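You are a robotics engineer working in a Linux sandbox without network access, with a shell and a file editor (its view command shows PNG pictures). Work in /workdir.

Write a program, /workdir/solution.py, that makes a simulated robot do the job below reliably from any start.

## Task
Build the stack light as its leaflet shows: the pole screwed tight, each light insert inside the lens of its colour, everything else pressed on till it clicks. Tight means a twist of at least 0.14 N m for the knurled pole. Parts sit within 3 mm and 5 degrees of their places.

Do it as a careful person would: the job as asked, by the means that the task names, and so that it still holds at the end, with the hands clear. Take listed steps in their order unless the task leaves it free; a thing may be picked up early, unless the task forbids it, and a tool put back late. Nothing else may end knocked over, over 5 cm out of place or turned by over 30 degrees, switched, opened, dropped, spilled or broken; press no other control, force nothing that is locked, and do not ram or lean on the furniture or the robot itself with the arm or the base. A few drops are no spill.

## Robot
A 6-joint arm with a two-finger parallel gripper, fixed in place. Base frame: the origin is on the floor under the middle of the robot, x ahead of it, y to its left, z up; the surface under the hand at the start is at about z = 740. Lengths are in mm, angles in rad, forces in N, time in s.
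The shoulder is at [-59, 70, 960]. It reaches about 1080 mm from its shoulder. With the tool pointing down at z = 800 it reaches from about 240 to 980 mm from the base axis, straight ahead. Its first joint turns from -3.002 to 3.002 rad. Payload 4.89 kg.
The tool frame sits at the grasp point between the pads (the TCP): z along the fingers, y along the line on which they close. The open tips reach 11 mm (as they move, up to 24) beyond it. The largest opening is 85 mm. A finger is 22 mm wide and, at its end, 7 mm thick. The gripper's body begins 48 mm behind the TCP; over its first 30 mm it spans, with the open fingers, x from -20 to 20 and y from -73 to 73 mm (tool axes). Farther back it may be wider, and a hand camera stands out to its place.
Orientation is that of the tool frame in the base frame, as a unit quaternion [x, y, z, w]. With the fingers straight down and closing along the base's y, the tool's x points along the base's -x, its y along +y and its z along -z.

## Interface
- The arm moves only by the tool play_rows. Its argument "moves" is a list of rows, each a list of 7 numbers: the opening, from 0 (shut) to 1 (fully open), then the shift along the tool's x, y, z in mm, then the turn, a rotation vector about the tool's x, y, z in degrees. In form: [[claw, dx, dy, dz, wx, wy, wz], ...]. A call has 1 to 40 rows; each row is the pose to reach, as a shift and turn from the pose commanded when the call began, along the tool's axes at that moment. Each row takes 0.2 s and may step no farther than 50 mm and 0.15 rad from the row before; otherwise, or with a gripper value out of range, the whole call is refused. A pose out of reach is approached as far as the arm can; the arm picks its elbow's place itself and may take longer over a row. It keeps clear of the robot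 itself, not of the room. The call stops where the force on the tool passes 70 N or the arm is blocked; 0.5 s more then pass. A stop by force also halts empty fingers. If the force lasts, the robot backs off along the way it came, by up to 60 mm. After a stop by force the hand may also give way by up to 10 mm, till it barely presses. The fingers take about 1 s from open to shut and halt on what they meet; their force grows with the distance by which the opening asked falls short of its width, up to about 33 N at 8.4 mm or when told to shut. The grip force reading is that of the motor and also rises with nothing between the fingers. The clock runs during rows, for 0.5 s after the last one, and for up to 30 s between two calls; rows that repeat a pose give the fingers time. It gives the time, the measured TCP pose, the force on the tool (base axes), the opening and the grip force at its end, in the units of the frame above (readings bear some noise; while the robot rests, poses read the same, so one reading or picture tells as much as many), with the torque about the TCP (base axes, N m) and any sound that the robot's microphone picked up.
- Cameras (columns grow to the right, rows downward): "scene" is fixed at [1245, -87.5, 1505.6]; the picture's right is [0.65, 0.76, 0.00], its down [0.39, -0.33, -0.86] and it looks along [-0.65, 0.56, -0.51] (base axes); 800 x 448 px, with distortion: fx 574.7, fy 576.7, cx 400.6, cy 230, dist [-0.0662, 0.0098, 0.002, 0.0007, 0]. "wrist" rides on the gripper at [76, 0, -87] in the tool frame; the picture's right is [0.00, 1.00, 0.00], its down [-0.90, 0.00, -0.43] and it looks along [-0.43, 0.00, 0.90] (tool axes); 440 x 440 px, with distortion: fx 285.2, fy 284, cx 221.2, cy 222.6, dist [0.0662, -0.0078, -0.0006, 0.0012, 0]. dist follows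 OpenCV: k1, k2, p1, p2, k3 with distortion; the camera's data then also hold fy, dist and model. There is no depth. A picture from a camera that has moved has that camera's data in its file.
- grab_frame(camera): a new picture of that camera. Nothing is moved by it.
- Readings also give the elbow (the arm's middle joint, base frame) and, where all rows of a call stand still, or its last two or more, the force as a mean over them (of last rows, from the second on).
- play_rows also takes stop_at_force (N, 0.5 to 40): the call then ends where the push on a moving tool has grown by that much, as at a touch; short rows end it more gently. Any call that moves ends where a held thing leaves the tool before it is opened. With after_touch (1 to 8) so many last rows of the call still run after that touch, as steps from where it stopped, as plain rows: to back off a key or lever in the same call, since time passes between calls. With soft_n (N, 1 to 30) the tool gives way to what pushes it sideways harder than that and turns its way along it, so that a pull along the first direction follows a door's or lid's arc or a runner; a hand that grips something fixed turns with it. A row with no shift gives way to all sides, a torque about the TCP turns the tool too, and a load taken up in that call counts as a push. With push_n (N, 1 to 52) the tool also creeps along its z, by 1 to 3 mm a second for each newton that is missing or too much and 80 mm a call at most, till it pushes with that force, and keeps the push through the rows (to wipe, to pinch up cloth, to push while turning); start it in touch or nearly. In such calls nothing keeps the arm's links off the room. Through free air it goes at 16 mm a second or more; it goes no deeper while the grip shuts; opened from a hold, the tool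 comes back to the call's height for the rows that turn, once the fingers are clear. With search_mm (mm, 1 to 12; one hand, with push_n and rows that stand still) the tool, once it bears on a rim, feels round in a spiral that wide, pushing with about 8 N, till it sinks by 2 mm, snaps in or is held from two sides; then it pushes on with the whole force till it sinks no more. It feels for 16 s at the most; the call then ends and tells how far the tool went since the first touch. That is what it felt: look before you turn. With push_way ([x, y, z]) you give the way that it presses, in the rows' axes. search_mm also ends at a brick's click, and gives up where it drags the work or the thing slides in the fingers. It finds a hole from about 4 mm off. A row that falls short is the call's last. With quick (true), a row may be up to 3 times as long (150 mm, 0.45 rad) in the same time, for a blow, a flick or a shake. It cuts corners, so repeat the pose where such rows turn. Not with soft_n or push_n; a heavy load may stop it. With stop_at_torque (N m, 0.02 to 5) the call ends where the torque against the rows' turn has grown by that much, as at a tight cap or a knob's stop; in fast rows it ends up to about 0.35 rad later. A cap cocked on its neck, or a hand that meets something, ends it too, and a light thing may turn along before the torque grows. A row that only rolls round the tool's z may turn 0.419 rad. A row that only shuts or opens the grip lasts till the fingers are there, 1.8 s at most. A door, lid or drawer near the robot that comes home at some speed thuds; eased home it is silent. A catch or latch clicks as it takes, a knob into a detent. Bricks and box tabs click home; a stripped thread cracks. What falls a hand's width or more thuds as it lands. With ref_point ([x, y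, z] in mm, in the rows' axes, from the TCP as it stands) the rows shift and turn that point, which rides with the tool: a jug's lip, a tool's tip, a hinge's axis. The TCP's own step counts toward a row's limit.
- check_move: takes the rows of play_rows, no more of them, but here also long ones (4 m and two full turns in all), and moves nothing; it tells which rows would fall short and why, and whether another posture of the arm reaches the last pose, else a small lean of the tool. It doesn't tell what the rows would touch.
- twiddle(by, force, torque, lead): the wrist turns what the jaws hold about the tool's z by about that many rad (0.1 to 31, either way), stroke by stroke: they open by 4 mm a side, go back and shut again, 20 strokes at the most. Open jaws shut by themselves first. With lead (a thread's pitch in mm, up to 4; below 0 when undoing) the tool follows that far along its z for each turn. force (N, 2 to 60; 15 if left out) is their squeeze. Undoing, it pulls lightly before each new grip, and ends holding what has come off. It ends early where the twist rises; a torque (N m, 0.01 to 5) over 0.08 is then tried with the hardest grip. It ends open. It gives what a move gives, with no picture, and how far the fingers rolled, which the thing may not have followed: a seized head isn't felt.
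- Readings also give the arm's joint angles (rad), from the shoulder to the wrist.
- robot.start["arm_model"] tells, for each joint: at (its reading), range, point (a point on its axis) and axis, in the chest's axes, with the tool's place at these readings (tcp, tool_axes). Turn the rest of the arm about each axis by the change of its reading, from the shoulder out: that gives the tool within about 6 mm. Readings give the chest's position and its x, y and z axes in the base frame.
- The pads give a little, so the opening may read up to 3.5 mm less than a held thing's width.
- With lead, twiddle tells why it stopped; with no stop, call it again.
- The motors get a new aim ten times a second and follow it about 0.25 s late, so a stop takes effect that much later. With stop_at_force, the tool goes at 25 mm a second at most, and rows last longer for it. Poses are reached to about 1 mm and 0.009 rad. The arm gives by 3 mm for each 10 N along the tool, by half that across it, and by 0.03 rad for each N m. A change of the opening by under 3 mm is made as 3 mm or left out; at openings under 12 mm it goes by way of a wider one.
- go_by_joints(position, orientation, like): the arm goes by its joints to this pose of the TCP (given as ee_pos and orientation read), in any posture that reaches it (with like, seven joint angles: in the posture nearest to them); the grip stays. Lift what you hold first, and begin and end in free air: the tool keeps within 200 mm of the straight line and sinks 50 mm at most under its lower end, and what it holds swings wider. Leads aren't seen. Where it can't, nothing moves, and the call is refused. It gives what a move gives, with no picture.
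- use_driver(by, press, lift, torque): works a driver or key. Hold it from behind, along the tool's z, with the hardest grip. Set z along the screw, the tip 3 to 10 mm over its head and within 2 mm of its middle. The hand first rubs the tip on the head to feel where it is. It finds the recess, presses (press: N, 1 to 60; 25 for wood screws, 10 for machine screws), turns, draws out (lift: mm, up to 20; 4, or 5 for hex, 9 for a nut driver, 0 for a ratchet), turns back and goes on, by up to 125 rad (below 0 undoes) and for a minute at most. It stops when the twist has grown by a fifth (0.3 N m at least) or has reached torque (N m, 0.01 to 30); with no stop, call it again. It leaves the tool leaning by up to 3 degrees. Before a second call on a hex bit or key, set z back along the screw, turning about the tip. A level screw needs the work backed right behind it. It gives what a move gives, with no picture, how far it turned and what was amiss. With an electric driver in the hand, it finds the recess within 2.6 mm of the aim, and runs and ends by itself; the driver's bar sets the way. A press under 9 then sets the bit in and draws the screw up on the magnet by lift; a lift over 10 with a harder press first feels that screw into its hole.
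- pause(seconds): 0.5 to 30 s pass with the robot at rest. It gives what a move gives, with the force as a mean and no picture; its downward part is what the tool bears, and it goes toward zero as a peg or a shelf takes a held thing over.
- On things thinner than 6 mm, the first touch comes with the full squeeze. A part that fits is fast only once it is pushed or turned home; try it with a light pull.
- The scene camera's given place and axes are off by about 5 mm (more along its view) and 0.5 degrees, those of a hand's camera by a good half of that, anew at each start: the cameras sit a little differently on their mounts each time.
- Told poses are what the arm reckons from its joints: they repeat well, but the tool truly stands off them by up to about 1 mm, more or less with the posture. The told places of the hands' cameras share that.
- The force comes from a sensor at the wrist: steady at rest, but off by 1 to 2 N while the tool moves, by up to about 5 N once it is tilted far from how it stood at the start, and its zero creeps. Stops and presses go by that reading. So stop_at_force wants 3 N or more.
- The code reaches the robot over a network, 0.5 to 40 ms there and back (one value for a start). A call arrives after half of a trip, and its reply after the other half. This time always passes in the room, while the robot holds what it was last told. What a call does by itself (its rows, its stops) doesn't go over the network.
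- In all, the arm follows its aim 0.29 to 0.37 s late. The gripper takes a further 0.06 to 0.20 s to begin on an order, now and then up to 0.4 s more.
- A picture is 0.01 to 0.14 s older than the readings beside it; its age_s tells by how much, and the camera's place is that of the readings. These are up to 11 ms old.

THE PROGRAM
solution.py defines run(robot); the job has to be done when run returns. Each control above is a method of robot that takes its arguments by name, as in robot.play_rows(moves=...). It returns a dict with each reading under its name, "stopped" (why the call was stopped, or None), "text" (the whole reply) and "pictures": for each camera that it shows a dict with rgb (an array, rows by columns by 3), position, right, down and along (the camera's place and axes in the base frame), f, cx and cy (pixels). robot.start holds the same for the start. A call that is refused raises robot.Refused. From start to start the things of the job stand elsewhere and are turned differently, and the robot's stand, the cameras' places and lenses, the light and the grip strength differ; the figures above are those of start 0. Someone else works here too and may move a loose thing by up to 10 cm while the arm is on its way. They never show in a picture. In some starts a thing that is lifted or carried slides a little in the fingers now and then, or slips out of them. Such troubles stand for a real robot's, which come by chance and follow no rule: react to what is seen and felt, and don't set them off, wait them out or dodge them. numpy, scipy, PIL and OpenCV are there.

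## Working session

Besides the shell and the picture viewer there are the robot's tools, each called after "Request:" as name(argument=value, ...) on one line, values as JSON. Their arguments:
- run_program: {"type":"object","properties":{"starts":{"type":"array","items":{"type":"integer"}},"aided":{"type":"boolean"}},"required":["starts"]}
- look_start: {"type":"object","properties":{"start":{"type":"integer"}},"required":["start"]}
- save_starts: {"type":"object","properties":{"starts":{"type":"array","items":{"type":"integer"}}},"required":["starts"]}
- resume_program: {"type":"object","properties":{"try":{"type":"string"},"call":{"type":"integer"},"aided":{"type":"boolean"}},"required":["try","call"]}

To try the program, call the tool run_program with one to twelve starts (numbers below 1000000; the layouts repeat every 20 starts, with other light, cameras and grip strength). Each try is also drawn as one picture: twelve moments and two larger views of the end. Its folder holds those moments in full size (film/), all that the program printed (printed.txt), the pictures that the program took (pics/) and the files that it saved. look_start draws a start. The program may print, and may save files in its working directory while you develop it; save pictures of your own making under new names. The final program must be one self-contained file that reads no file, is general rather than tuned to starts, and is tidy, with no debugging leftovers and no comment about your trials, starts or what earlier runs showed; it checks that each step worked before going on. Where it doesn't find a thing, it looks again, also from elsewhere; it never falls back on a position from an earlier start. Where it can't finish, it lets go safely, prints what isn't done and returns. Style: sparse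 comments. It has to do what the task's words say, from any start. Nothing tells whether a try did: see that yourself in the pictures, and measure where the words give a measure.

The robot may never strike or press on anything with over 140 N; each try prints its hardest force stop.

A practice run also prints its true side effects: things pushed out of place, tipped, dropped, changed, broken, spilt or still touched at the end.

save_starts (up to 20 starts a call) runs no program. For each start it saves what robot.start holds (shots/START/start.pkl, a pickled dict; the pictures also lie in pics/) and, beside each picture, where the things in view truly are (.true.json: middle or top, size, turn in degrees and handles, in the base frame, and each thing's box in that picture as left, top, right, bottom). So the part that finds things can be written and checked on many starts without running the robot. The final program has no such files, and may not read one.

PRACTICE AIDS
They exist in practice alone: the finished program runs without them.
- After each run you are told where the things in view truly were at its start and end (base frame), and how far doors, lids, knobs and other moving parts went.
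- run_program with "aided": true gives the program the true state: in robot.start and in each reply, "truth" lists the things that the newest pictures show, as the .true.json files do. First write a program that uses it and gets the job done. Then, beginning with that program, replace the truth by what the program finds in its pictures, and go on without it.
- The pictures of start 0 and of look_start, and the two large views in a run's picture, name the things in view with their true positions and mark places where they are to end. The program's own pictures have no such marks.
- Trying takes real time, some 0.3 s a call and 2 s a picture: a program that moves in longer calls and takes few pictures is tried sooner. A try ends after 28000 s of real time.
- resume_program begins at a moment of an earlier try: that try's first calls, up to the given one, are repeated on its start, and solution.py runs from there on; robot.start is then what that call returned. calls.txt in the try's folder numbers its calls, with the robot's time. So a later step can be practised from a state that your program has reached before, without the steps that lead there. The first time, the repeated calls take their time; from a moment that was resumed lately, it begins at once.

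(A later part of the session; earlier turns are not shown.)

```bash
cd /workdir; ls; ls dev dev/src; wc -l dev/src/*; cat dev/build.sh; cat dev/src/01_parts.py dev/src/02_view.py
```

```text
dev
pics
runs
shots
solution.py
start0
view
dev:
base0.py
base1.py
build.sh
cam0.py
dv.py
ed.py
feet.pkl
held.pkl
hooks.py
m1.pkl
mont.py
moves.py
odd.py
slips.py
sm.sh
src
src_v1
stats.py
t1.py
t_cal.py
t_cup.py
t_dead.py
t_dim.py
t_false.py
t_look.py
t_pole.py
t_scene.py
t_slide.py
t_slide2.py
t_survey.py
trk.py
x_collect.py
x_drop.py
x_drop2.py
x_flip.py
x_probe.py

dev/src:
01_parts.py
02_view.py
02b_find.py
03_hand.py
04_bench.py
05_job.py
  151 dev/src/01_parts.py
  266 dev/src/02_view.py
  176 dev/src/02b_find.py
  245 dev/src/03_hand.py
  375 dev/src/04_bench.py
  464 dev/src/05_job.py
 1677 total
#!/bin/bash
cd /workdir
if [ "$1" = final ]; then cat dev/src/*.py > solution.py; else cat dev/src/*.py dev/hooks.py $1 > solution.py; fi
python -m pyflakes solution.py 2>/dev/null; python -c "compile(open('solution.py').read(),'s','exec')"; wc -l solution.py
"""Builds the stack light: pole, terminal base, three inserts with their lenses, top cover.

Lengths are in mm and angles in rad, in the robot's base frame.
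"""
import contextlib
import copy
import itertools
from dataclasses import dataclass, replace

import cv2
import numpy as np
from scipy import ndimage
from scipy.optimize import least_squares
from scipy.spatial.transform import Rotation

UP = np.array([0.0, 0.0, 1.0])


class GiveUp(Exception):
    """The job cannot go on."""


class Setback(Exception):
    """A step went wrong and has to be tried again."""


def unit(v):
    return v / np.linalg.norm(v, axis=-1, keepdims=True)


def turn(vector):
    return Rotation.from_rotvec(vector).as_matrix()


def level(heading):
    return np.array([np.cos(heading), np.sin(heading), 0.0])


def heading_of(v):
    return np.arctan2(v[1], v[0])


def angle_between(a, b):
    return np.arccos(np.clip(a @ b, -1, 1))


def outside(*excess):
    """The distance from a block, given how far a point lies beyond each pair of its faces."""
    return np.sqrt(sum(np.maximum(e, 0) ** 2 for e in excess)) + np.minimum(np.max(excess, 0), 0)


def box(xs, ys, zs):
    return np.array(list(itertools.product(xs, ys, zs)), float)


def ring(height, radius, n=32):
    a = np.arange(n) * 2 * np.pi / n
    return np.c_[radius * np.cos(a), radius * np.sin(a), np.full(n, height)]


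# ------------------------------------------------------------------ the parts

class Kind:
    """A turned part, as cones (material, height, radius, height, radius) from its lower end up."""

    def __init__(self, name, cones, band=None, sink=0, push=0, slope=0.0, colour=None, inner=False):
        self.name, self.cones, self.colour = name, cones, colour
        self.band = band        # the stretch of heights that the pads may grip
        self.sink = sink        # how far it goes down over, or into, what carries it
        self.push = push        # the force that sends it home
        self.slope = slope      # of its axis when it lies on its side
        self.inner = inner      # it sits inside the next part and carries nothing
        self.length = cones[-1][3]
        self.radius = max(max(c[2], c[4]) for c in cones)
        half = self.length / 2
        self.solids = [(m, np.vstack([ring(u0 - half, r0), ring(u1 - half, r1)]))
                       for m, u0, r0, u1, r1 in cones]
        self.hull = np.vstack([points for _, points in self.solids])
        if band:
            middle = np.mean(band)
            self.width = 2 * next(c[2] for c in cones if c[1] <= middle <= c[3])


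def lens(colour):
    return Kind(colour + " lens",
                [(colour, 0, 22.7, 37, 22.7), ("black", 37, 23, 42, 23), ("black", 42, 18, 52, 18)],
                band=(11, 32), sink=10, push=30, colour=colour)


def insert(colour):
    return Kind(colour + " light insert",
                [("steel", 0, 6.8, 10, 6.8), ("white", 10, 9, 12.5, 9), (colour, 12.5, 8.7, 28, 8.7),
                 (colour, 28, 8.7, 32, 5)],
                band=(12, 29), sink=8, push=20, colour=colour, inner=True)


POLE = Kind("knurled pole",
            [("knurl", 0, 16, 16, 16), ("steel", 16, 11, 55, 11), ("cap", 55, 11, 56, 10)],
            band=(23, 54), sink=12, slope=-0.124)
BASE = Kind("terminal base",
            [("black", 0, 17, 5, 23), ("black", 5, 23, 22, 23), ("stripe", 22, 23, 25, 23),
             ("black", 25, 23, 32, 23), ("black", 32, 18, 42, 18)],
            band=(6, 32), sink=12, push=30)
COVER = Kind("top cover", [("black", 0, 23, 14, 23), ("black", 14, 23, 17, 20)],
             band=(2.5, 14), sink=10, push=30)
COLOURS = ("green", "orange", "red")
STEPS = [POLE, BASE, *(make(c) for c in COLOURS for make in (insert, lens)), COVER]

PLATE = np.array([49.6, 39.6, 5.0])
FOOT = Kind("foot", [("black", 5, 30, 10, 30), ("black", 10, 30, 20, 17), ("steel", 20, 5.5, 30.5, 5.5),
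                     ("steel", 30.5, 5.5, 32, 4.5)])
FOOT.solids.insert(0, ("plate", box([-PLATE[0], PLATE[0]], [-PLATE[1], PLATE[1]], [PLATE[2] - 16])))
FOOT.hull = np.vstack([points for _, points in FOOT.solids])


@dataclass
class Part:
    kind: Kind
    centre: np.ndarray
    axes: np.ndarray
    rest: str = "up"            # up, down or side

    @property
    def axis(self):
        return self.axes[:, 2]

    def world(self, points):
        return points @ self.axes.T + self.centre

    def solids(self):
        return [self.world(points) for _, points in self.kind.solids]

    def distance(self, points):
        """From these points to the cylinder round the part."""
        offset = points - self.centre
        along = offset @ self.axis
        across = np.sqrt(np.maximum((offset ** 2).sum(-1) - along ** 2, 0))
        return outside(across - self.kind.radius, np.abs(along) - self.kind.length / 2)

    def moved(self, shift=(0, 0, 0), spin=(0, 0, 0)):
        return Part(self.kind, self.centre + shift, turn(spin) @ self.axes, self.rest)


def resting(kind, xy, floor, rest="up", heading=0.0):
    """The part as it rests on a level surface; on its side, its top end points along heading."""
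    tip = {"up": 0, "down": np.pi, "side": np.pi / 2 - kind.slope}[rest]
    axes = turn(UP * heading) @ turn([0, tip, 0])
    height = kind.length / 2 if rest != "side" else -(kind.hull @ axes[2]).min()
    return Part(kind, np.array([xy[0], xy[1], floor + height]), axes, rest)


# ------------------------------------------------------------------ pictures

HUES = {"red": -6, "orange": 55, "green": 156, "yellow": 82}
METALS = ("steel", "knurl", "cap", "plate", "white", "stripe")


def ramp(x, zero, one):
    return np.clip((x - zero) / (one - zero), 0, 1).astype(np.float32)


def fill(image, outline, value):
    cv2.fillConvexPoly(image, np.round(outline * 16).astype(np.int32), value, shift=4)


def sample(image, uv):
    uv = uv.astype(np.float32)
    return cv2.remap(image, uv[..., 0], uv[..., 1], cv2.INTER_LINEAR)


class View:
    """An undistorted picture with its camera and, for each pixel, what it seems to show."""

    def __init__(self, picture):
        u, _, vt = np.linalg.svd(np.array([picture["right"], picture["down"], picture["along"]], float).T)
        self.position, self.axes = np.array(picture["position"], float), u @ vt
        self.focal = np.array([picture["f"], picture.get("fy", picture["f"])])
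        self.middle = np.array([picture["cx"], picture["cy"]])
        self.size = np.array(picture["rgb"].shape[1::-1])
        k = np.array([[self.focal[0], 0, self.middle[0]], [0, self.focal[1], self.middle[1]], [0, 0, 1]])
        maps = cv2.initUndistortRectifyMap(k, np.array(picture.get("dist", [0] * 5), float), None, k,
                                           tuple(map(int, self.size)), cv2.CV_32FC1)
        rgb = np.asarray(picture["rgb"], np.float32)
        self.rgb = cv2.GaussianBlur(cv2.remap(rgb, *maps, cv2.INTER_CUBIC).clip(0, 255), (0, 0), 0.7)
        inside = cv2.remap(np.ones(rgb.shape[:2], np.float32), *maps, cv2.INTER_LINEAR) > 0.99
        self.open = ndimage.binary_erosion(inside, iterations=3).astype(np.float32)
        self.classify()

    def classify(self):
        log = np.log(self.rgb + 6)
        blue = log[..., 2] - log[..., 0]
        bench = (blue > 0.14) & (blue < 0.7) & (self.rgb.mean(2) > 45)
        log -= np.median(log[bench], 0) if bench.sum() > 500 else np.log([110, 132, 147])
        light = log.mean(2)
        red, blue = log[..., 0] - log[..., 1], log[..., 2] - log[..., 1]
        strength = np.hypot(red - 0.16, blue + 0.1)
        hue = np.degrees(np.arctan2(-blue - 0.13, red - 0.2))
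        grey = ramp(strength, 0.4, 0.25)
        warm = cv2.GaussianBlur(red - blue, (0, 0), 0.8)
        bluish = ramp(np.abs(warm - 0.01), 0.19, 0.11) * grey
        weight = bluish * ramp(light, -0.9, -0.6) * ramp(light, 0.6, 0.45) * self.open
        shade = light - cv2.blur(light * weight, (61, 61)) / (cv2.blur(weight, (61, 61)) + 0.02)
        table = bluish * ramp(shade, -1.1, -0.75) * ramp(shade, 0.5, 0.35)
        rough = np.abs(light - cv2.GaussianBlur(light, (0, 0), 3))
        rough = ramp(cv2.GaussianBlur(rough, (0, 0), 1.5), 0.03, 0.09)
        self.shows = {name: (1 - grey) * ramp(np.abs(hue - h), 22 if name == "green" else 17, 10)
                      for name, h in HUES.items()}
        self.shows["table"] = table
        self.shows["bare"] = np.maximum(table, cv2.dilate(self.shows["yellow"], np.ones((5, 5))))
        self.shows["black"] = grey * np.maximum((1 - table) * ramp(shade, 0.0, -0.3), ramp(shade, -0.5, -0.85))
        self.shows["paper"] = grey * (1 - table) * ramp(shade, -0.45, -0.15)
        self.shows["metal"] = grey * np.maximum(1 - table, 0.45 * rough) * ramp(shade, -1.6, -0.9)
        self.light, self.grey = light, grey
        self.evidence = {}

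    def project(self, points):
        p = (points - self.position) @ self.axes
        return p[..., :2] / np.maximum(p[..., 2:], 5) * self.focal + self.middle

    def on_level(self, uv, z):
        n = (np.asarray(uv, float) - self.middle) / self.focal
        ray = np.concatenate([n, np.ones_like(n[..., :1])], -1) @ self.axes.T
        return self.position + ray * (z - self.position[2]) / np.minimum(ray[..., 2:], -1e-3)

    def scale(self, point):
        """Pixels for each mm at this point."""
        return self.focal[0] / max((point - self.position) @ self.axes[:, 2], 5)

    def overlooks(self, point):
        """Whether it looks down on the point steeply enough to place it."""
        return unit(self.position - point)[2] > 0.35

    def sees(self, points):
        """The share of these points that is in the picture and not hidden by the hand."""
        points = np.atleast_2d(points)
        ahead = (points - self.position) @ self.axes[:, 2] > 30
        return float((sample(self.open, self.project(points)[None])[0] * ahead).mean())

    def cover(self, solids, rim):
        """The pixels that these convex solids hide, with a rim round them."""
        mask = np.zeros(self.open.shape, np.uint8)
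        for points in solids:
            if ((points - self.position) @ self.axes[:, 2]).max() > 20:
                fill(mask, cv2.convexHull(self.project(points).clip(-4000, 4000).astype(np.float32))[:, 0], 1)
        return cv2.dilate(mask, cv2.getStructuringElement(cv2.MORPH_ELLIPSE, (2 * rim + 1,) * 2)) > 0

    def shows_part(self, part):
        return self.sees(part.world(part.kind.hull[::5]))

    def bare_share(self, part):
        """The share of the part's place in the picture that shows bare bench."""
        place = self.cover(part.solids(), 0) * self.open
        return (place * self.shows["bare"]).sum() / max(place.sum(), 1)

    def without(self, solids, rim=2):
        """This view with what the solids hide left out."""
        view = copy.copy(self)
        view.open = self.open * ~self.cover(solids, rim)
        return view

    def with_bare(self, solid):
        """This view with the light, plain face of this solid counted as bare bench."""
        view, face = copy.copy(self), self.cover([solid], 2) * self.open
        if face.any():
            plain = face * self.grey * ramp(self.light - np.percentile(self.light[face > 0], 80), -0.42, -0.25)
            view.shows = {name: shows + plain * ((name in ("table", "bare")) - shows)
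                          for name, shows in self.shows.items()}
            view.evidence = {}
        return view

    def outlines(self, part):
        """Material, corners in the part's frame and outline in the picture of each solid, far ones first."""
        height = (self.position - part.centre) @ part.axis
        found = []
        for material, points in sorted(part.kind.solids, key=lambda s: -abs(s[1][:, 2].mean() - height)):
            uv = self.project(part.world(points)).clip(-4000, 4000)
            corners = cv2.convexHull(uv.astype(np.float32), returnPoints=False)[:, 0]
            found.append((material, points[corners], uv[corners]))
        return found


def paint(outlines, rim, zoom=1):
    """A small picture of the solids' numbers (0 is the background) and its corner in the view."""
    every = np.vstack([uv for _, _, uv in outlines])
    corner = np.floor(every.min(0)).astype(int) - rim
    size = np.minimum(np.ceil(every.max(0)).astype(int) + rim + 1 - corner, 700)
    labels = np.zeros(size[::-1] * zoom, np.uint8)
    for number, (_, _, uv) in enumerate(outlines, 1):
        fill(labels, (uv - corner) * zoom, number)
    return labels, corner


def crop(image, corner, shape):
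    """A window of the image, with zeros beyond its border."""
    window = np.zeros(shape, np.float32)
    (x0, y0), (x1, y1) = np.maximum(corner, 0), np.minimum(corner + shape[::-1], image.shape[::-1])
    if x1 > x0 and y1 > y0:
        window[y0 - corner[1]:y1 - corner[1], x0 - corner[0]:x1 - corner[0]] = image[y0:y1, x0:x1]
    return window


# ------------------------------------------------------------------ fitting shapes to edges

def model_edges(view, part):
    """Points (in the part's frame) on its visible borders, their normals in the picture and materials."""
    outlines = view.outlines(part)
    labels, corner = paint(outlines, 3, zoom=3)
    names = np.array([""] + [material for material, _, _ in outlines])
    points, normals, inner, outer = [], [], [], []
    for number, (material, corners, uv) in enumerate(outlines, 1):
        side = np.roll(uv, -1, 0) - uv
        length = np.linalg.norm(side, axis=1)
        at = np.arange(0.5, length.sum(), max(2.0, length.sum() / 110))
        k = np.searchsorted(np.cumsum(length), at)
        share = 1 - (np.cumsum(length)[k] - at) / length[k]
        p = corners[k] + share[:, None] * (np.roll(corners, -1, 0)[k] - corners[k])
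        n = side[k][:, ::-1] * [1, -1] / length[k, None]
        spot = view.project(part.world(p))
        n *= np.sign(((spot - uv.mean(0)) * n).sum(1))[:, None]
        probe = np.round((spot[None] - corner + np.array([-0.6, 0.9])[:, None, None] * n) * 3).astype(int)
        probe = probe.clip(0, np.array(labels.shape[::-1]) - 1)
        within, beyond = labels[probe[..., 1], probe[..., 0]]
        keep = (within == number) & (beyond < number) & (names[beyond] != material)
        points.append(p[keep])
        normals.append(n[keep])
        inner += [material] * keep.sum()
        outer += list(names[beyond[keep]])
    return np.vstack(points), np.vstack(normals), np.array(inner), np.array(outer)


def match_edges(view, part, reach):
    """Pairs the part's borders with the picture's edges up to reach pixels away."""
    points, normals, inner, outer = model_edges(view, part)
    uv = view.project(part.world(points))
    if len(points):
        keep = sample(view.open, uv[:, None] + normals[:, None] * np.array([-2, 0, 2])[:, None]).min(1) > 0.9
        points, normals, inner, outer, uv = (a[keep] for a in (points, normals, inner, outer, uv))
    if not len(points):
        return points, normals, uv, np.zeros(0)
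    steps = np.arange(-reach - 2, reach + 2.1, 0.5)
    line = uv[:, None] + normals[:, None] * steps[:, None]
    along = (normals[:, ::-1] * [1, -1])[:, None]
    rgb = sum(sample(view.rgb, line + k * along) for k in (-1, 0, 1)) / 3
    change = np.zeros(line.shape[:2])
    change[:, 1:-1] = np.linalg.norm(rgb[:, 2:] - rgb[:, :-2], axis=2)
    fitting = np.ones_like(change)
    for material in ("black", *COLOURS):
        for sides, sign in ((outer, -1), (inner, 1)):
            rows = sides == material
            if rows.any():
                shows = view.shows[material] if material != "black" else ramp(view.light, 0.0, -1.6)
                across = sign * 1.5 * normals[rows, None]
                drop = sample(shows, line[rows] - across) - sample(shows, line[rows] + across)
                fitting[rows] = 0.1 + 0.9 * ramp(drop, 0, 0.5 if material != "black" else 0.1)
    peak = (change >= np.roll(change, 1, 1)) & (change >= np.roll(change, -1, 1)) & (np.abs(steps) <= reach)
    merit = np.sqrt(change) * fitting * peak * np.exp(-0.5 * (steps / (0.8 * reach)) ** 2)
    best = (merit * (sample(view.open, line) > 0.9)).argmax(1).clip(1, len(steps) - 2)
    rows = np.arange(len(best))
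    a, b, c = (change[rows, best + k] for k in (-1, 0, 1))
    offset = steps[best] + 0.25 * ((a - c) / np.minimum(a - 2 * b + c, -1e-6)).clip(-2, 2)
    weight = ramp(b, 3, 16) * fitting[rows, best] * (merit[rows, best] > 0)
    return points, normals, uv + normals * offset[:, None], weight


def edge_errors(view, part, match):
    points, normals, uv, weight = match
    return ((view.project(part.world(points)) - uv) * normals).sum(1) * np.sqrt(weight)


def fit_edges(place, spread, reaches):
    """Finds the values for which place(values), a list of (view, part), agrees best with the edges."""
    spread = np.array(spread, float)
    values = np.zeros(len(spread))
    for reach in reaches:
        matches = [match_edges(view, part, reach) for view, part in place(values)]

        def errors(scaled):
            found = [edge_errors(view, part, match) for (view, part), match in zip(place(scaled * spread), matches)]
            found = np.concatenate(found) / (0.25 * reach)
            return np.r_[np.sign(found) * np.sqrt(np.log1p(found ** 2)), scaled]

        values = least_squares(errors, values / spread, max_nfev=8, x_scale="jac").x * spread
    return values


def edge_support(view, part):
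    """How much of the part's visible outline lies on edges, and how many points were tried."""
    points, normals, uv, weight = match_edges(view, part, 2)
    miss = ((view.project(part.world(points)) - uv) * normals).sum(1)
    return float((weight * np.exp(-0.5 * (miss / 0.8) ** 2)).sum() / max(len(points), 1)), len(points)


def hollow(view, cover):
    """Whether the cover shows the dark inner wall of its open side."""
    face = cover.centre + 4.5 * UP
    light = sample(view.light, view.project(face + np.array([ring(0, r) for r in range(12, 22)])))
    far = ring(0, 1) @ unit((face - view.position) * [1, 1, 0]) > 0.3
    return np.median(light[-2:]) - np.median(light[:-1, far].min(0)) > 0.45


def settle(part, views, reaches=(5, 3, 2)):
    """The resting part, shifted and turned on its surface to fit the views."""
    views = [view for view in views if view.shows_part(part) > 0.3]
    if not views:
        return part
    turns = part.rest == "side" or part.kind is FOOT

    def placed(v):
        return part.moved((v[0], v[1], 0), UP * (v[2] if turns else 0))

    part = placed(fit_edges(lambda v: [(view, placed(v)) for view in views], [5, 5, 0.3][:2 + turns], reaches))
    if part.kind is COVER and part.rest != "side":
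        best = max(views, key=lambda view: view.shows_part(part) ** 4 * view.scale(part.centre))
        return resting(COVER, part.centre, part.centre[2] - COVER.length / 2, "down" if hollow(best, part) else "up")
    return part
```

```bash
cd /workdir; cat dev/src/02b_find.py dev/src/03_hand.py
```

```text
# ------------------------------------------------------------------ finding things

LEAFLET = np.array([210.0, 158.0, 262.0])   # half its width, and the run and rise of its face
HALF_TURN = np.arange(28) * np.pi / 28


def evidence(view, kind):
    """For each material of this kind, and for the rim round it, how well each pixel agrees."""
    if kind.colour not in view.evidence:
        shows = view.shows
        tinted = sum(shows[name] for name in HUES)
        maps = {"black": 1.8 * shows["black"] - 0.8,
                "metal": 1.5 * shows["metal"] - 0.5 - 0.5 * tinted,
                "rim": shows["bare"] - 0.5 - 0.3 * shows["paper"]}
        if kind.colour:
            maps[kind.colour] = 2.0 * shows[kind.colour] - 0.5 - 0.5 * shows["table"] - 0.5 * shows["black"]
            maps["rim"] = maps["rim"] - 1.5 * shows[kind.colour]
        view.evidence[kind.colour] = maps
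    return view.evidence[kind.colour]


def regions(view, part):
    """Small masks of the part's materials and of the rim round it, and their corner in the view."""
    rim = int(np.clip(round(4 * view.scale(part.centre)), 2, 12))
    outlines = view.outlines(part)
    labels, corner = paint(outlines, rim + 1)
    channels = np.array([""] + ["metal" if m in METALS else m for m, _, _ in outlines])
    masks = {name: (channels == name)[labels].astype(np.float32) for name in set(channels[1:])}
    near, far = (cv2.dilate(sum(masks.values()), np.ones((2 * r + 1,) * 2)) for r in (1, rim))
    return {**masks, "rim": far - near}, corner


def best_shift(view, part):
    """The part, shifted on its surface to where the picture agrees best, and that agreement for each pixel."""
    masks, corner = regions(view, part)
    slack = min(int(0.55 * max(part.kind.length, 2 * part.kind.radius) * view.scale(part.centre)) + 2, 90)
    shape = tuple(np.add(masks["rim"].shape, 2 * slack))
    seen = crop(view.open, corner - slack, shape)
    total = sum(cv2.matchTemplate(crop(evidence(view, part.kind)[name], corner - slack, shape) * seen, mask, cv2.TM_CCORR)
                for name, mask in masks.items())
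    total = cv2.GaussianBlur(total, (0, 0), 1.5 * view.scale(part.centre))
    shift = np.array(np.unravel_index(total.argmax(), total.shape)[::-1]) - slack
    area = sum(mask.sum() for name, mask in masks.items() if name != "rim")
    return total.max() / max(area, 1), replace(part, centre=view.on_level(view.project(part.centre) + shift, part.centre[2]))


def judge(part, views):
    """The summed agreement (mm²), its mean, how many whole sights it rests on, and how bare the rim is."""
    total = area = sights = bare = rim = 0.0
    for view in views:
        if view.shows_part(part) > 0.3:
            masks, corner = regions(view, part)
            seen = crop(view.open, corner, masks["rim"].shape) / view.scale(part.centre) ** 2
            total += sum((crop(evidence(view, part.kind)[name], corner, seen.shape) * seen * mask).sum()
                         for name, mask in masks.items())
            around = masks.pop("rim") * seen
            bare, rim = bare + (crop(view.shows["bare"], corner, seen.shape) * around).sum(), rim + around.sum()
            area, sights = area + (sum(masks.values()) * seen).sum(), sights + view.shows_part(part)
    return total, total / max(area, 1), sights, bare / max(rim, 1)


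def seeds(view, channel, floor, within):
    """The middles of the patches on the bench that show this material."""
    scale = view.scale(view.on_level(view.middle, floor))
    shows = view.shows[channel] * view.open
    if channel == "metal":
        others = sum(view.shows[name] for name in HUES) + ndimage.binary_opening(
            view.shows["black"] > 0.5, iterations=max(2, int(9 * scale)))
        shows = shows * ~ndimage.binary_dilation(others > 0.5, iterations=max(2, int(6 * scale)))
    blurred = cv2.GaussianBlur(shows.astype(np.float32), (0, 0), max(1.5, (4 if channel in HUES else 8) * scale))
    peaks = (blurred == ndimage.maximum_filter(blurred, max(5, int(30 * scale)))) & (blurred > 0.3)
    size = (int(110 * scale) | 1,) * 2
    peaks &= cv2.blur(view.shows["table"] * view.open, size) > 0.15 * cv2.blur(view.open, size)
    labels, count = ndimage.label(peaks)
    found = [np.array(at[::-1]) for at in ndimage.center_of_mass(peaks, labels, range(1, count + 1))]
    found = [uv for uv in found if within(view.on_level(uv, floor + 15))]
    return sorted(found, key=lambda uv: -blurred[int(uv[1]), int(uv[0])])[:30]


def guesses(view, kinds, floor, within):
    """Rough poses in which these kinds would explain patches of the picture."""
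    found = []
    for channel in (*COLOURS, "black", "metal"):
        wanted = [k for k in kinds if (k.colour or ("metal" if k is POLE else "black")) == channel]
        if channel == "metal" and len(kinds) == 1 and kinds[0].inner:
            wanted = kinds      # an insert that stands on its head hardly shows its colour
        for uv in seeds(view, channel, floor, within) if wanted else ():
            for kind in wanted:
                rests = {"up": HALF_TURN[::2]} if kind is FOOT else {
                    "up": [0], "down": [0], "side": 2 * HALF_TURN[::1 if kind is POLE else 2]}
                for rest, headings in rests.items():
                    height = resting(kind, (0, 0), floor, rest).centre[2]
                    tried = [best_shift(view, resting(kind, view.on_level(uv, height), floor, rest, heading))
                             for heading in headings]
                    share, part = max(tried, key=lambda t: t[0])
                    if share > (0.15 if kind is POLE else 0.3):
                        found.append(part)
                        if kind is POLE and rest == "side":
                            found.append(max((t for t in tried if t[1].axis @ part.axis < -0.5),
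                                             key=lambda t: t[0])[1])
    return found


def overlap(a, b):
    core = [min(p.kind.radius, p.kind.length / 2) for p in (a, b)]
    return np.linalg.norm((a.centre - b.centre)[:2]) < 0.9 * sum(core)


def merit(part, views, expected=False):
    """A score for the part in this pose that is zero unless it really seems to be there."""
    total, share, sights, bare = judge(part, views)
    edges = np.array([edge_support(view, part) for view in views if view.shows_part(part) > 0.3]).reshape(-1, 2)
    support = edges.prod(1).sum() / max(edges[:, 1].sum(), 1)
    if part.kind is POLE:       # it mirrors the bench: its edges are faint, and it is easily mistaken
        faintest = 0.15 if part.rest == "side" else 0.3
        least = (0.15, 0.5, 0.7, 0.12, 0.7) if expected else (0.34, 0.65, 0.8, faintest, 0.85)
        signs = share + support / 4, share + support, sights, support, bare
        return total * (support + 0.4) * np.greater(signs, least).all()
    easy = expected or part.kind.colour
    least = 0.25 if easy and support > 0.6 else 0.5, 0.68, 0.25 if easy and share > 0.8 else 0.42, 0.3
    odds = 0.8 if part.rest == "down" else 1.0
    return odds * total * (support + 0.15) * np.greater((share, sights, support, bare), least).all()


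def detect(views, kinds, floor, within):
    """The best pose in these views of each of these kinds that they show."""
    rough = [part for view in views for part in guesses(view, kinds, floor, within)]
    tried, ranked = [], []
    for (total, share, _, _), part in sorted(((judge(part, views), part) for part in rough), key=lambda r: -r[0][0]):
        beaten = any(score > 1.2 * total and overlap(part, other) for score, other in ranked)
        again = any(p.kind is part.kind and p.axis @ part.axis > 0.9 and np.linalg.norm(p.centre - part.centre) < 6
                    for p in tried)
        if share > (0.15 if part.kind is POLE else 0.35) and not beaten and not again:
            tried.append(part)
            part = settle(part, views, (4, 3, 2))
            ranked.append((merit(part, views), part))
    found = {}
    for score, part in sorted(ranked, key=lambda r: -r[0]):
        if score and within(part.centre) and part.kind not in found \
                and not any(overlap(part, other) for other in found.values()):
            found[part.kind] = part
    return found


def leaflet_points(corner, across, up):
    """Points on the plane of a leaflet given as (x, y, heading, floor); across and up are in mm."""
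    slant = np.hypot(LEAFLET[1], LEAFLET[2])
    x, y, heading, floor = (np.asarray(v)[..., None] for v in corner)
    back = np.maximum(up, 0) * LEAFLET[1] / slant + np.minimum(up, 0)
    return np.stack(np.broadcast_arrays(x + across * np.cos(heading) - back * np.sin(heading),
                                        y + across * np.sin(heading) + back * np.cos(heading),
                                        floor + np.maximum(up, 0) * LEAFLET[2] / slant), -1)


def fit_leaflet(views, guess, spans):
    """Searches round the guess for the leaflet: paper inside its border and none outside."""
    x, up, half, rim = np.linspace(-195, 195, 14), np.linspace(10, 290, 8), LEAFLET[0], 6
    across = np.r_[x, x, x, *(np.full(8, side * (half + out)) for out in (-rim, rim) for side in (-1, 1))]
    ups = np.r_[np.full(14, rim), np.full(14, -rim), np.full(14, 295), np.tile(up, 4)]
    sign = np.r_[np.ones(14), -np.ones(14), np.full(14, 0.5), np.ones(16), -np.ones(16)]
    best, share = np.array(guess, float), 0.0
    for span in spans:
        a, b, c = (g.ravel() for g in np.meshgrid(*(np.linspace(-s, s, n) for s, n in zip(span, (21, 31, 13)))))
        spot = best[:2] + np.outer(a, level(best[2])[:2]) + np.outer(b, level(best[2] + np.pi / 2)[:2])
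        points = leaflet_points((spot[:, 0], spot[:, 1], best[2] + c, best[3]), across, ups)
        score, weight = 0, 0
        for view in views:
            uv = view.project(points)
            sheet = (view.shows["paper"] * ramp(view.light, -0.25, 0.1) - 0.5) * view.open
            score = score + (sample(sheet, uv) * sign).sum(1)
            weight = weight + (sample(view.open, uv) * np.abs(sign)).sum(1)
        k = score.argmax()
        best, share = np.r_[spot[k], best[2] + c[k], best[3]], 2 * score[k] / max(weight[k], 20)
    return best, share


# ------------------------------------------------------------------ the hand and the arm

DOWN = np.diag([-1.0, 1.0, -1.0])
FULL_OPENING = 85.0
PAD = np.array([11.0, 37.0])                # half its width, and its length
CAMERA = np.array([76.2, 0.0, -86.0])
CAMERA_AXES = np.array([[0, -0.9026, -0.4305], [1, 0, 0], [0, -0.4305, 0.9026]])
UPPER_ARM, FOREARM, SIDE_STEP, WRIST, HAND = 425.0, 392.1, 134.0, 100.0, 242.0
HEADINGS = np.arange(24) * np.pi / 12


@dataclass
class Pose:
    """A pose of the tool, or an array of them."""
    position: np.ndarray
    axes: np.ndarray

    def __getitem__(self, index):
        return Pose(self.position[index], self.axes[index])

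    def shifted(self, shift):
        return Pose(self.position + shift, self.axes)

    def world(self, points):
        return points @ np.swapaxes(self.axes, -1, -2) + self.position[..., None, :]

    def carry(self, part):
        """A part that is given in the tool's frame, in the base frame."""
        return Part(part.kind, self.position + self.axes @ part.centre, self.axes @ part.axes, part.rest)

    def hold(self, part):
        return Part(part.kind, (part.centre - self.position) @ self.axes, self.axes.T @ part.axes, part.rest)


def stacked(poses):
    return Pose(np.array([pose.position for pose in poses]), np.array([pose.axes for pose in poses]))


def tool_axes(heading, tilt=0.0):
    """Fingers down and the camera looking along heading; a positive tilt raises the camera's side."""
    return turn(np.multiply.outer(heading, UP)) @ DOWN @ turn([0, tilt, 0])


def tip_reach(opening):
    """How far the fingertips stand beyond the TCP; the fingers swing on 57.5 mm links."""
    return np.sqrt(57.5 ** 2 - (opening / 2 - 5.5) ** 2) - 33


def hand_solids(opening):
    """What the wrist camera sees of the hand, as convex solids in the tool frame."""
    y, z = opening / 2, tip_reach(opening)
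    finger = [box([-11, 11], [y, y + 7], [z - 38, z]),
              np.vstack([box([-11, 11], [y + 7, y + 11], [z - 8]), box([-14, 14], [y + 3, y + 17], [z - 34, z - 46])]),
              np.vstack([box([-20, 20], [y - 1, y + 16], [z - 37, z - 50]), box([-20, 20], [4, 21], [-88, -74])]),
              np.vstack([box([-14, 14], [y + 10, y + 33], [z - 41, z - 60]), box([-14, 14], [45, 72], [-90, -66])])]
    return finger + [points * [1, -1, 1] for points in finger] + [box([-16, 16], [-30, 30], [-90, -68])]


def hand_balls(opening, *held):
    """Balls (x, y, z, radius) in the tool frame that take in the hand and what it holds; the camera's come first."""
    y, z = opening / 2, tip_reach(opening)
    inner = np.linspace([y + 8, z - 44], [12, -80], 3)
    outer = np.linspace([y + 21, z - 51], [56, -78], 3)
    finger = np.array([(side * 6.5, y + 3.5, z - back, 5) for side in (-1, 1) for back in (4.5, 14, 24)]
                      + [(side * 6, y + 9, z - back, r) for side in (-1, 1) for back, r in ((20, 8), (36, 11))]
                      + [(side * 10, *at, 13) for side in (-1, 1) for at in inner] + [(0, *at, 19) for at in outer])
    body = [(77, 0, -97, 22), (77, 0, -114, 22), (50, 0, -120, 20), (-44, 0, -97, 22), (-44, 0, -110, 22),
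            (0, -15, -70, 25), (0, 15, -70, 25), (0, 0, -108, 42), (0, 0, -135, 42), (0, 0, -165, 44), (0, 0, -195, 48)]
    load = []
    for part in held:
        ends = max(part.kind.length / 2 - 0.6 * part.kind.radius, 0)
        load += [(*(part.centre + u * part.axis), 1.17 * part.kind.radius) for u in np.linspace(-ends, ends, 3)]
    return np.array([*body, *finger, *(finger * [1, -1, 1, 1]), *load])


class Linkage:
    """The arm's joints in the posture with the elbow up, which it keeps throughout."""

    LINK_RADII = np.array([65, 65, 56, 56, 56, 56] + [65] * 6 + [52] * 2 + [68] * 4)

    def __init__(self, start):
        model = start["arm_model"]
        self.root = np.add(start["chest position"], model["point"][0])
        self.limits = np.delete(np.array(model["range"], float), 2, 0) + [0.08, -0.08]
        self.limits[1, 0] = -0.17       # farther back, the elbow meets the robot's post
        self.limits[2, 0] = 0.35
        self.limits[4] = 0.42, np.pi - 0.42

    def solve(self, pose):
        """The joint angles for a pose, or nan where it is out of reach."""
        x, z = pose.axes[..., 0], pose.axes[..., 2]
        wrist = pose.position - HAND * z - self.root
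        with np.errstate(invalid="ignore"):
            radial = np.sqrt(wrist[..., 0] ** 2 + wrist[..., 1] ** 2 - SIDE_STEP ** 2)
            swing = np.arctan2(wrist[..., 1], wrist[..., 0]) - np.arctan2(SIDE_STEP, radial)
            out = np.stack([np.cos(swing), np.sin(swing), 0 * swing], -1)
            pitch = np.arctan2(-z[..., 2], (z * out).sum(-1))
            r, h = radial - WRIST * np.sin(pitch), wrist[..., 2] - WRIST * np.cos(pitch)
            elbow = np.arccos((r ** 2 + h ** 2 - UPPER_ARM ** 2 - FOREARM ** 2) / (2 * UPPER_ARM * FOREARM))
            lift = np.arctan2(r, h) - np.arctan2(FOREARM * np.sin(elbow), UPPER_ARM + FOREARM * np.cos(elbow))
            back = -np.sin(pitch)[..., None] * out - np.cos(pitch)[..., None] * UP
            joints = np.stack([swing, lift, elbow, lift + elbow + np.pi / 2 - pitch,
                               np.arccos((z * np.cross(UP, out)).sum(-1).clip(-1, 1)),
                               np.arctan2((x * np.cross(z, back)).sum(-1), (x * back).sum(-1))], -1)
            fine = ((joints > self.limits[:, 0]) & (joints < self.limits[:, 1])).all(-1) & (r > 180)
        return np.where(fine[..., None], joints, np.nan)

    def place(self, joints):
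        """The tool's pose and the middles of the balls that take in the links, from the wrist inward."""
        swing, lift, elbow, pitch, yaw, roll = np.moveaxis(joints[..., None], -2, 0)
        out = np.concatenate([np.cos(swing), np.sin(swing), 0 * swing], -1)
        side = np.cross(UP, out)

        def leaning(angle):
            return np.sin(angle) * out + np.cos(angle) * UP

        pitch = lift + elbow + np.pi / 2 - pitch
        upper, fore, step = UPPER_ARM * leaning(lift), FOREARM * leaning(lift + elbow), leaning(pitch)
        z = np.sin(yaw) * leaning(pitch + np.pi / 2) + np.cos(yaw) * side
        x = -np.cos(roll) * step - np.sin(roll) * np.cross(z, step)
        bend = self.root + upper + fore
        wrist = bend + SIDE_STEP * side + WRIST * step
        links = ([bend + d * side for d in (-10, 45, 100)] + [wrist - d * step for d in (125, 80, 40)]
                 + [bend - t * fore + 7 * side for t in (0.1, 0.22, 0.35, 0.5, 0.65, 0.8)]
                 + [wrist + d * z for d in (-25, 15)] + [bend - fore + 7 * side]
                 + [self.root + t * upper + 138 * side for t in (0.6, 0.8, 1)])
        return Pose(wrist + HAND * z, np.stack([x, np.cross(z, x), z], -1)), np.stack(links, -2)


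class Arm:
    """The robot's readings, and moves of the tool given in the base frame."""

    def __init__(self, robot, after_call):
        self.robot, self.after_call = robot, after_call
        self.heard = ""
        self.read(robot.start)
        self.aim = self.pose
        self.claw = min(self.opening, FULL_OPENING)

    def read(self, reply):
        self.pose = Pose(np.array(reply["ee_pos"], float), Rotation.from_quat(reply["orientation"]).as_matrix())
        self.joints = np.delete(np.array(reply["joint angles"], float), 2)
        self.force = np.array(reply.get("mean force", reply["ft_force"]), float)
        self.twist = reply["wrist_torque"][2]
        self.opening = reply["opening"]
        self.stopped = reply["stopped"] or next((key for key in reply if "leant on" in key), None)
        self.heard += str(reply.get("heard") or "")
        return reply

    def call(self, control, **options):
        try:
            reply = self.read(control(**options))
        except self.robot.Refused as refusal:
            raise Setback(f"a move was refused ({refusal})") from None
        self.after_call()
        return reply

    def rows(self, rows, **options):
        """Plays rows of shifts and turns in the tool's axes."""
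        rows = [[self.claw / FULL_OPENING, *map(float, row)] for row in rows]
        return self.call(self.robot.play_rows, moves=rows, **options)

    def follow(self, poses, **options):
        """Goes through these poses, one a row; tells whether it got to the last."""
        turns = Rotation.from_matrix(self.aim.axes.T @ poses.axes).as_rotvec(degrees=True)
        self.rows(np.c_[(poses.position - self.aim.position) @ self.aim.axes, turns], **options)
        miss = self.pose.position - poses.position[-1]
        if self.stopped or np.linalg.norm(miss) > 1.5:
            self.aim = self.pose
        else:
            twist = Rotation.from_matrix(self.pose.axes @ poses.axes[-1].T).as_rotvec()
            self.aim = Pose(poses.position[-1] + miss / 2, turn(twist / 2) @ poses.axes[-1])
        return not self.stopped and np.linalg.norm(miss) < 10

    def straight(self, goal, step=20.0, **options):
        shift = goal.position - self.aim.position
        twist = Rotation.from_matrix(goal.axes @ self.aim.axes.T).as_rotvec()
        count = int(np.clip(max(np.linalg.norm(shift) / step, np.linalg.norm(twist) / 0.08) + 1, 1, 39))
        share = np.r_[np.arange(1, count + 1) / count, 1][:, None]
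        return self.follow(Pose(self.aim.position + share * shift, turn(share * twist) @ self.aim.axes), **options)

    def touch_down(self, goal, slow_from, past=4):
        """Goes down until it touches something, at most so far past the goal; an early touch is tried again."""
        self.straight(goal.shifted(slow_from * UP), step=4, stop_at_force=5)
        for force in (4, 5):
            self.straight(goal.shifted(-past * UP), step=1.5, stop_at_force=force)
            if self.pose.position[2] - goal.position[2] < 3:
                break

    def clicked(self):
        """Whether a click was heard and nothing has come undone since."""
        return self.heard.rfind("snap") > self.heard.rfind("pop")

    def set_claw(self, opening):
        self.claw = min(opening, FULL_OPENING)
        self.rows([np.zeros(6)])

    def rest(self):
        self.call(self.robot.pause, seconds=0.5)

    def push(self, force, **options):
        """Pushes along the tool, then takes the push off; gives why the push ended."""
        self.rows([np.zeros(6)] * 8, push_n=force, **options)
        outcome = self.stopped or ""
        self.rows([np.zeros(6)] * 8, push_n=1)
        self.aim = self.pose
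        return outcome


class Eye:
    """The wrist camera, with the error of its mount: a shift and a turn."""

    def __init__(self, arm):
        self.arm = arm
        self.mount = np.zeros(6)

    def shot(self):
        self.arm.rest()
        picture = self.arm.robot.grab_frame(camera="wrist")["pictures"]["wrist"]
        view = View(picture)
        view.tool = Pose(self.arm.pose.position, view.axes @ CAMERA_AXES.T)
        hand = [view.tool.world(solid) for solid in hand_solids(self.arm.opening)]
        return self.placed(view, self.mount).without(hand, 3 if self.mount.any() else 12)

    @staticmethod
    def placed(view, mount):
        view = copy.copy(view)
        view.position = view.tool.world(CAMERA + mount[None, :3])[0]
        view.axes = view.tool.axes @ CAMERA_AXES @ turn(mount[3:])
        return view

    def calibrate(self, views, foot):
        """Fits the mount and the foot's place to views of the foot; its height stays unless they disagree."""
        def place(values):
            moved = foot.moved(values[6:9], UP * values[9])
            return [(self.placed(view, values[:6]), moved) for view in views]

        for height in (3.0, 1e-3):
            values = fit_edges(place, [3, 3, 4, 0.007, 0.007, 0.007, 5, 5, height, 0.1], (9, 6, 4, 2, 2))
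            if abs(values[8]) > 3:
                break
        self.mount = values[:6]
        return place(values)[0][1]
```

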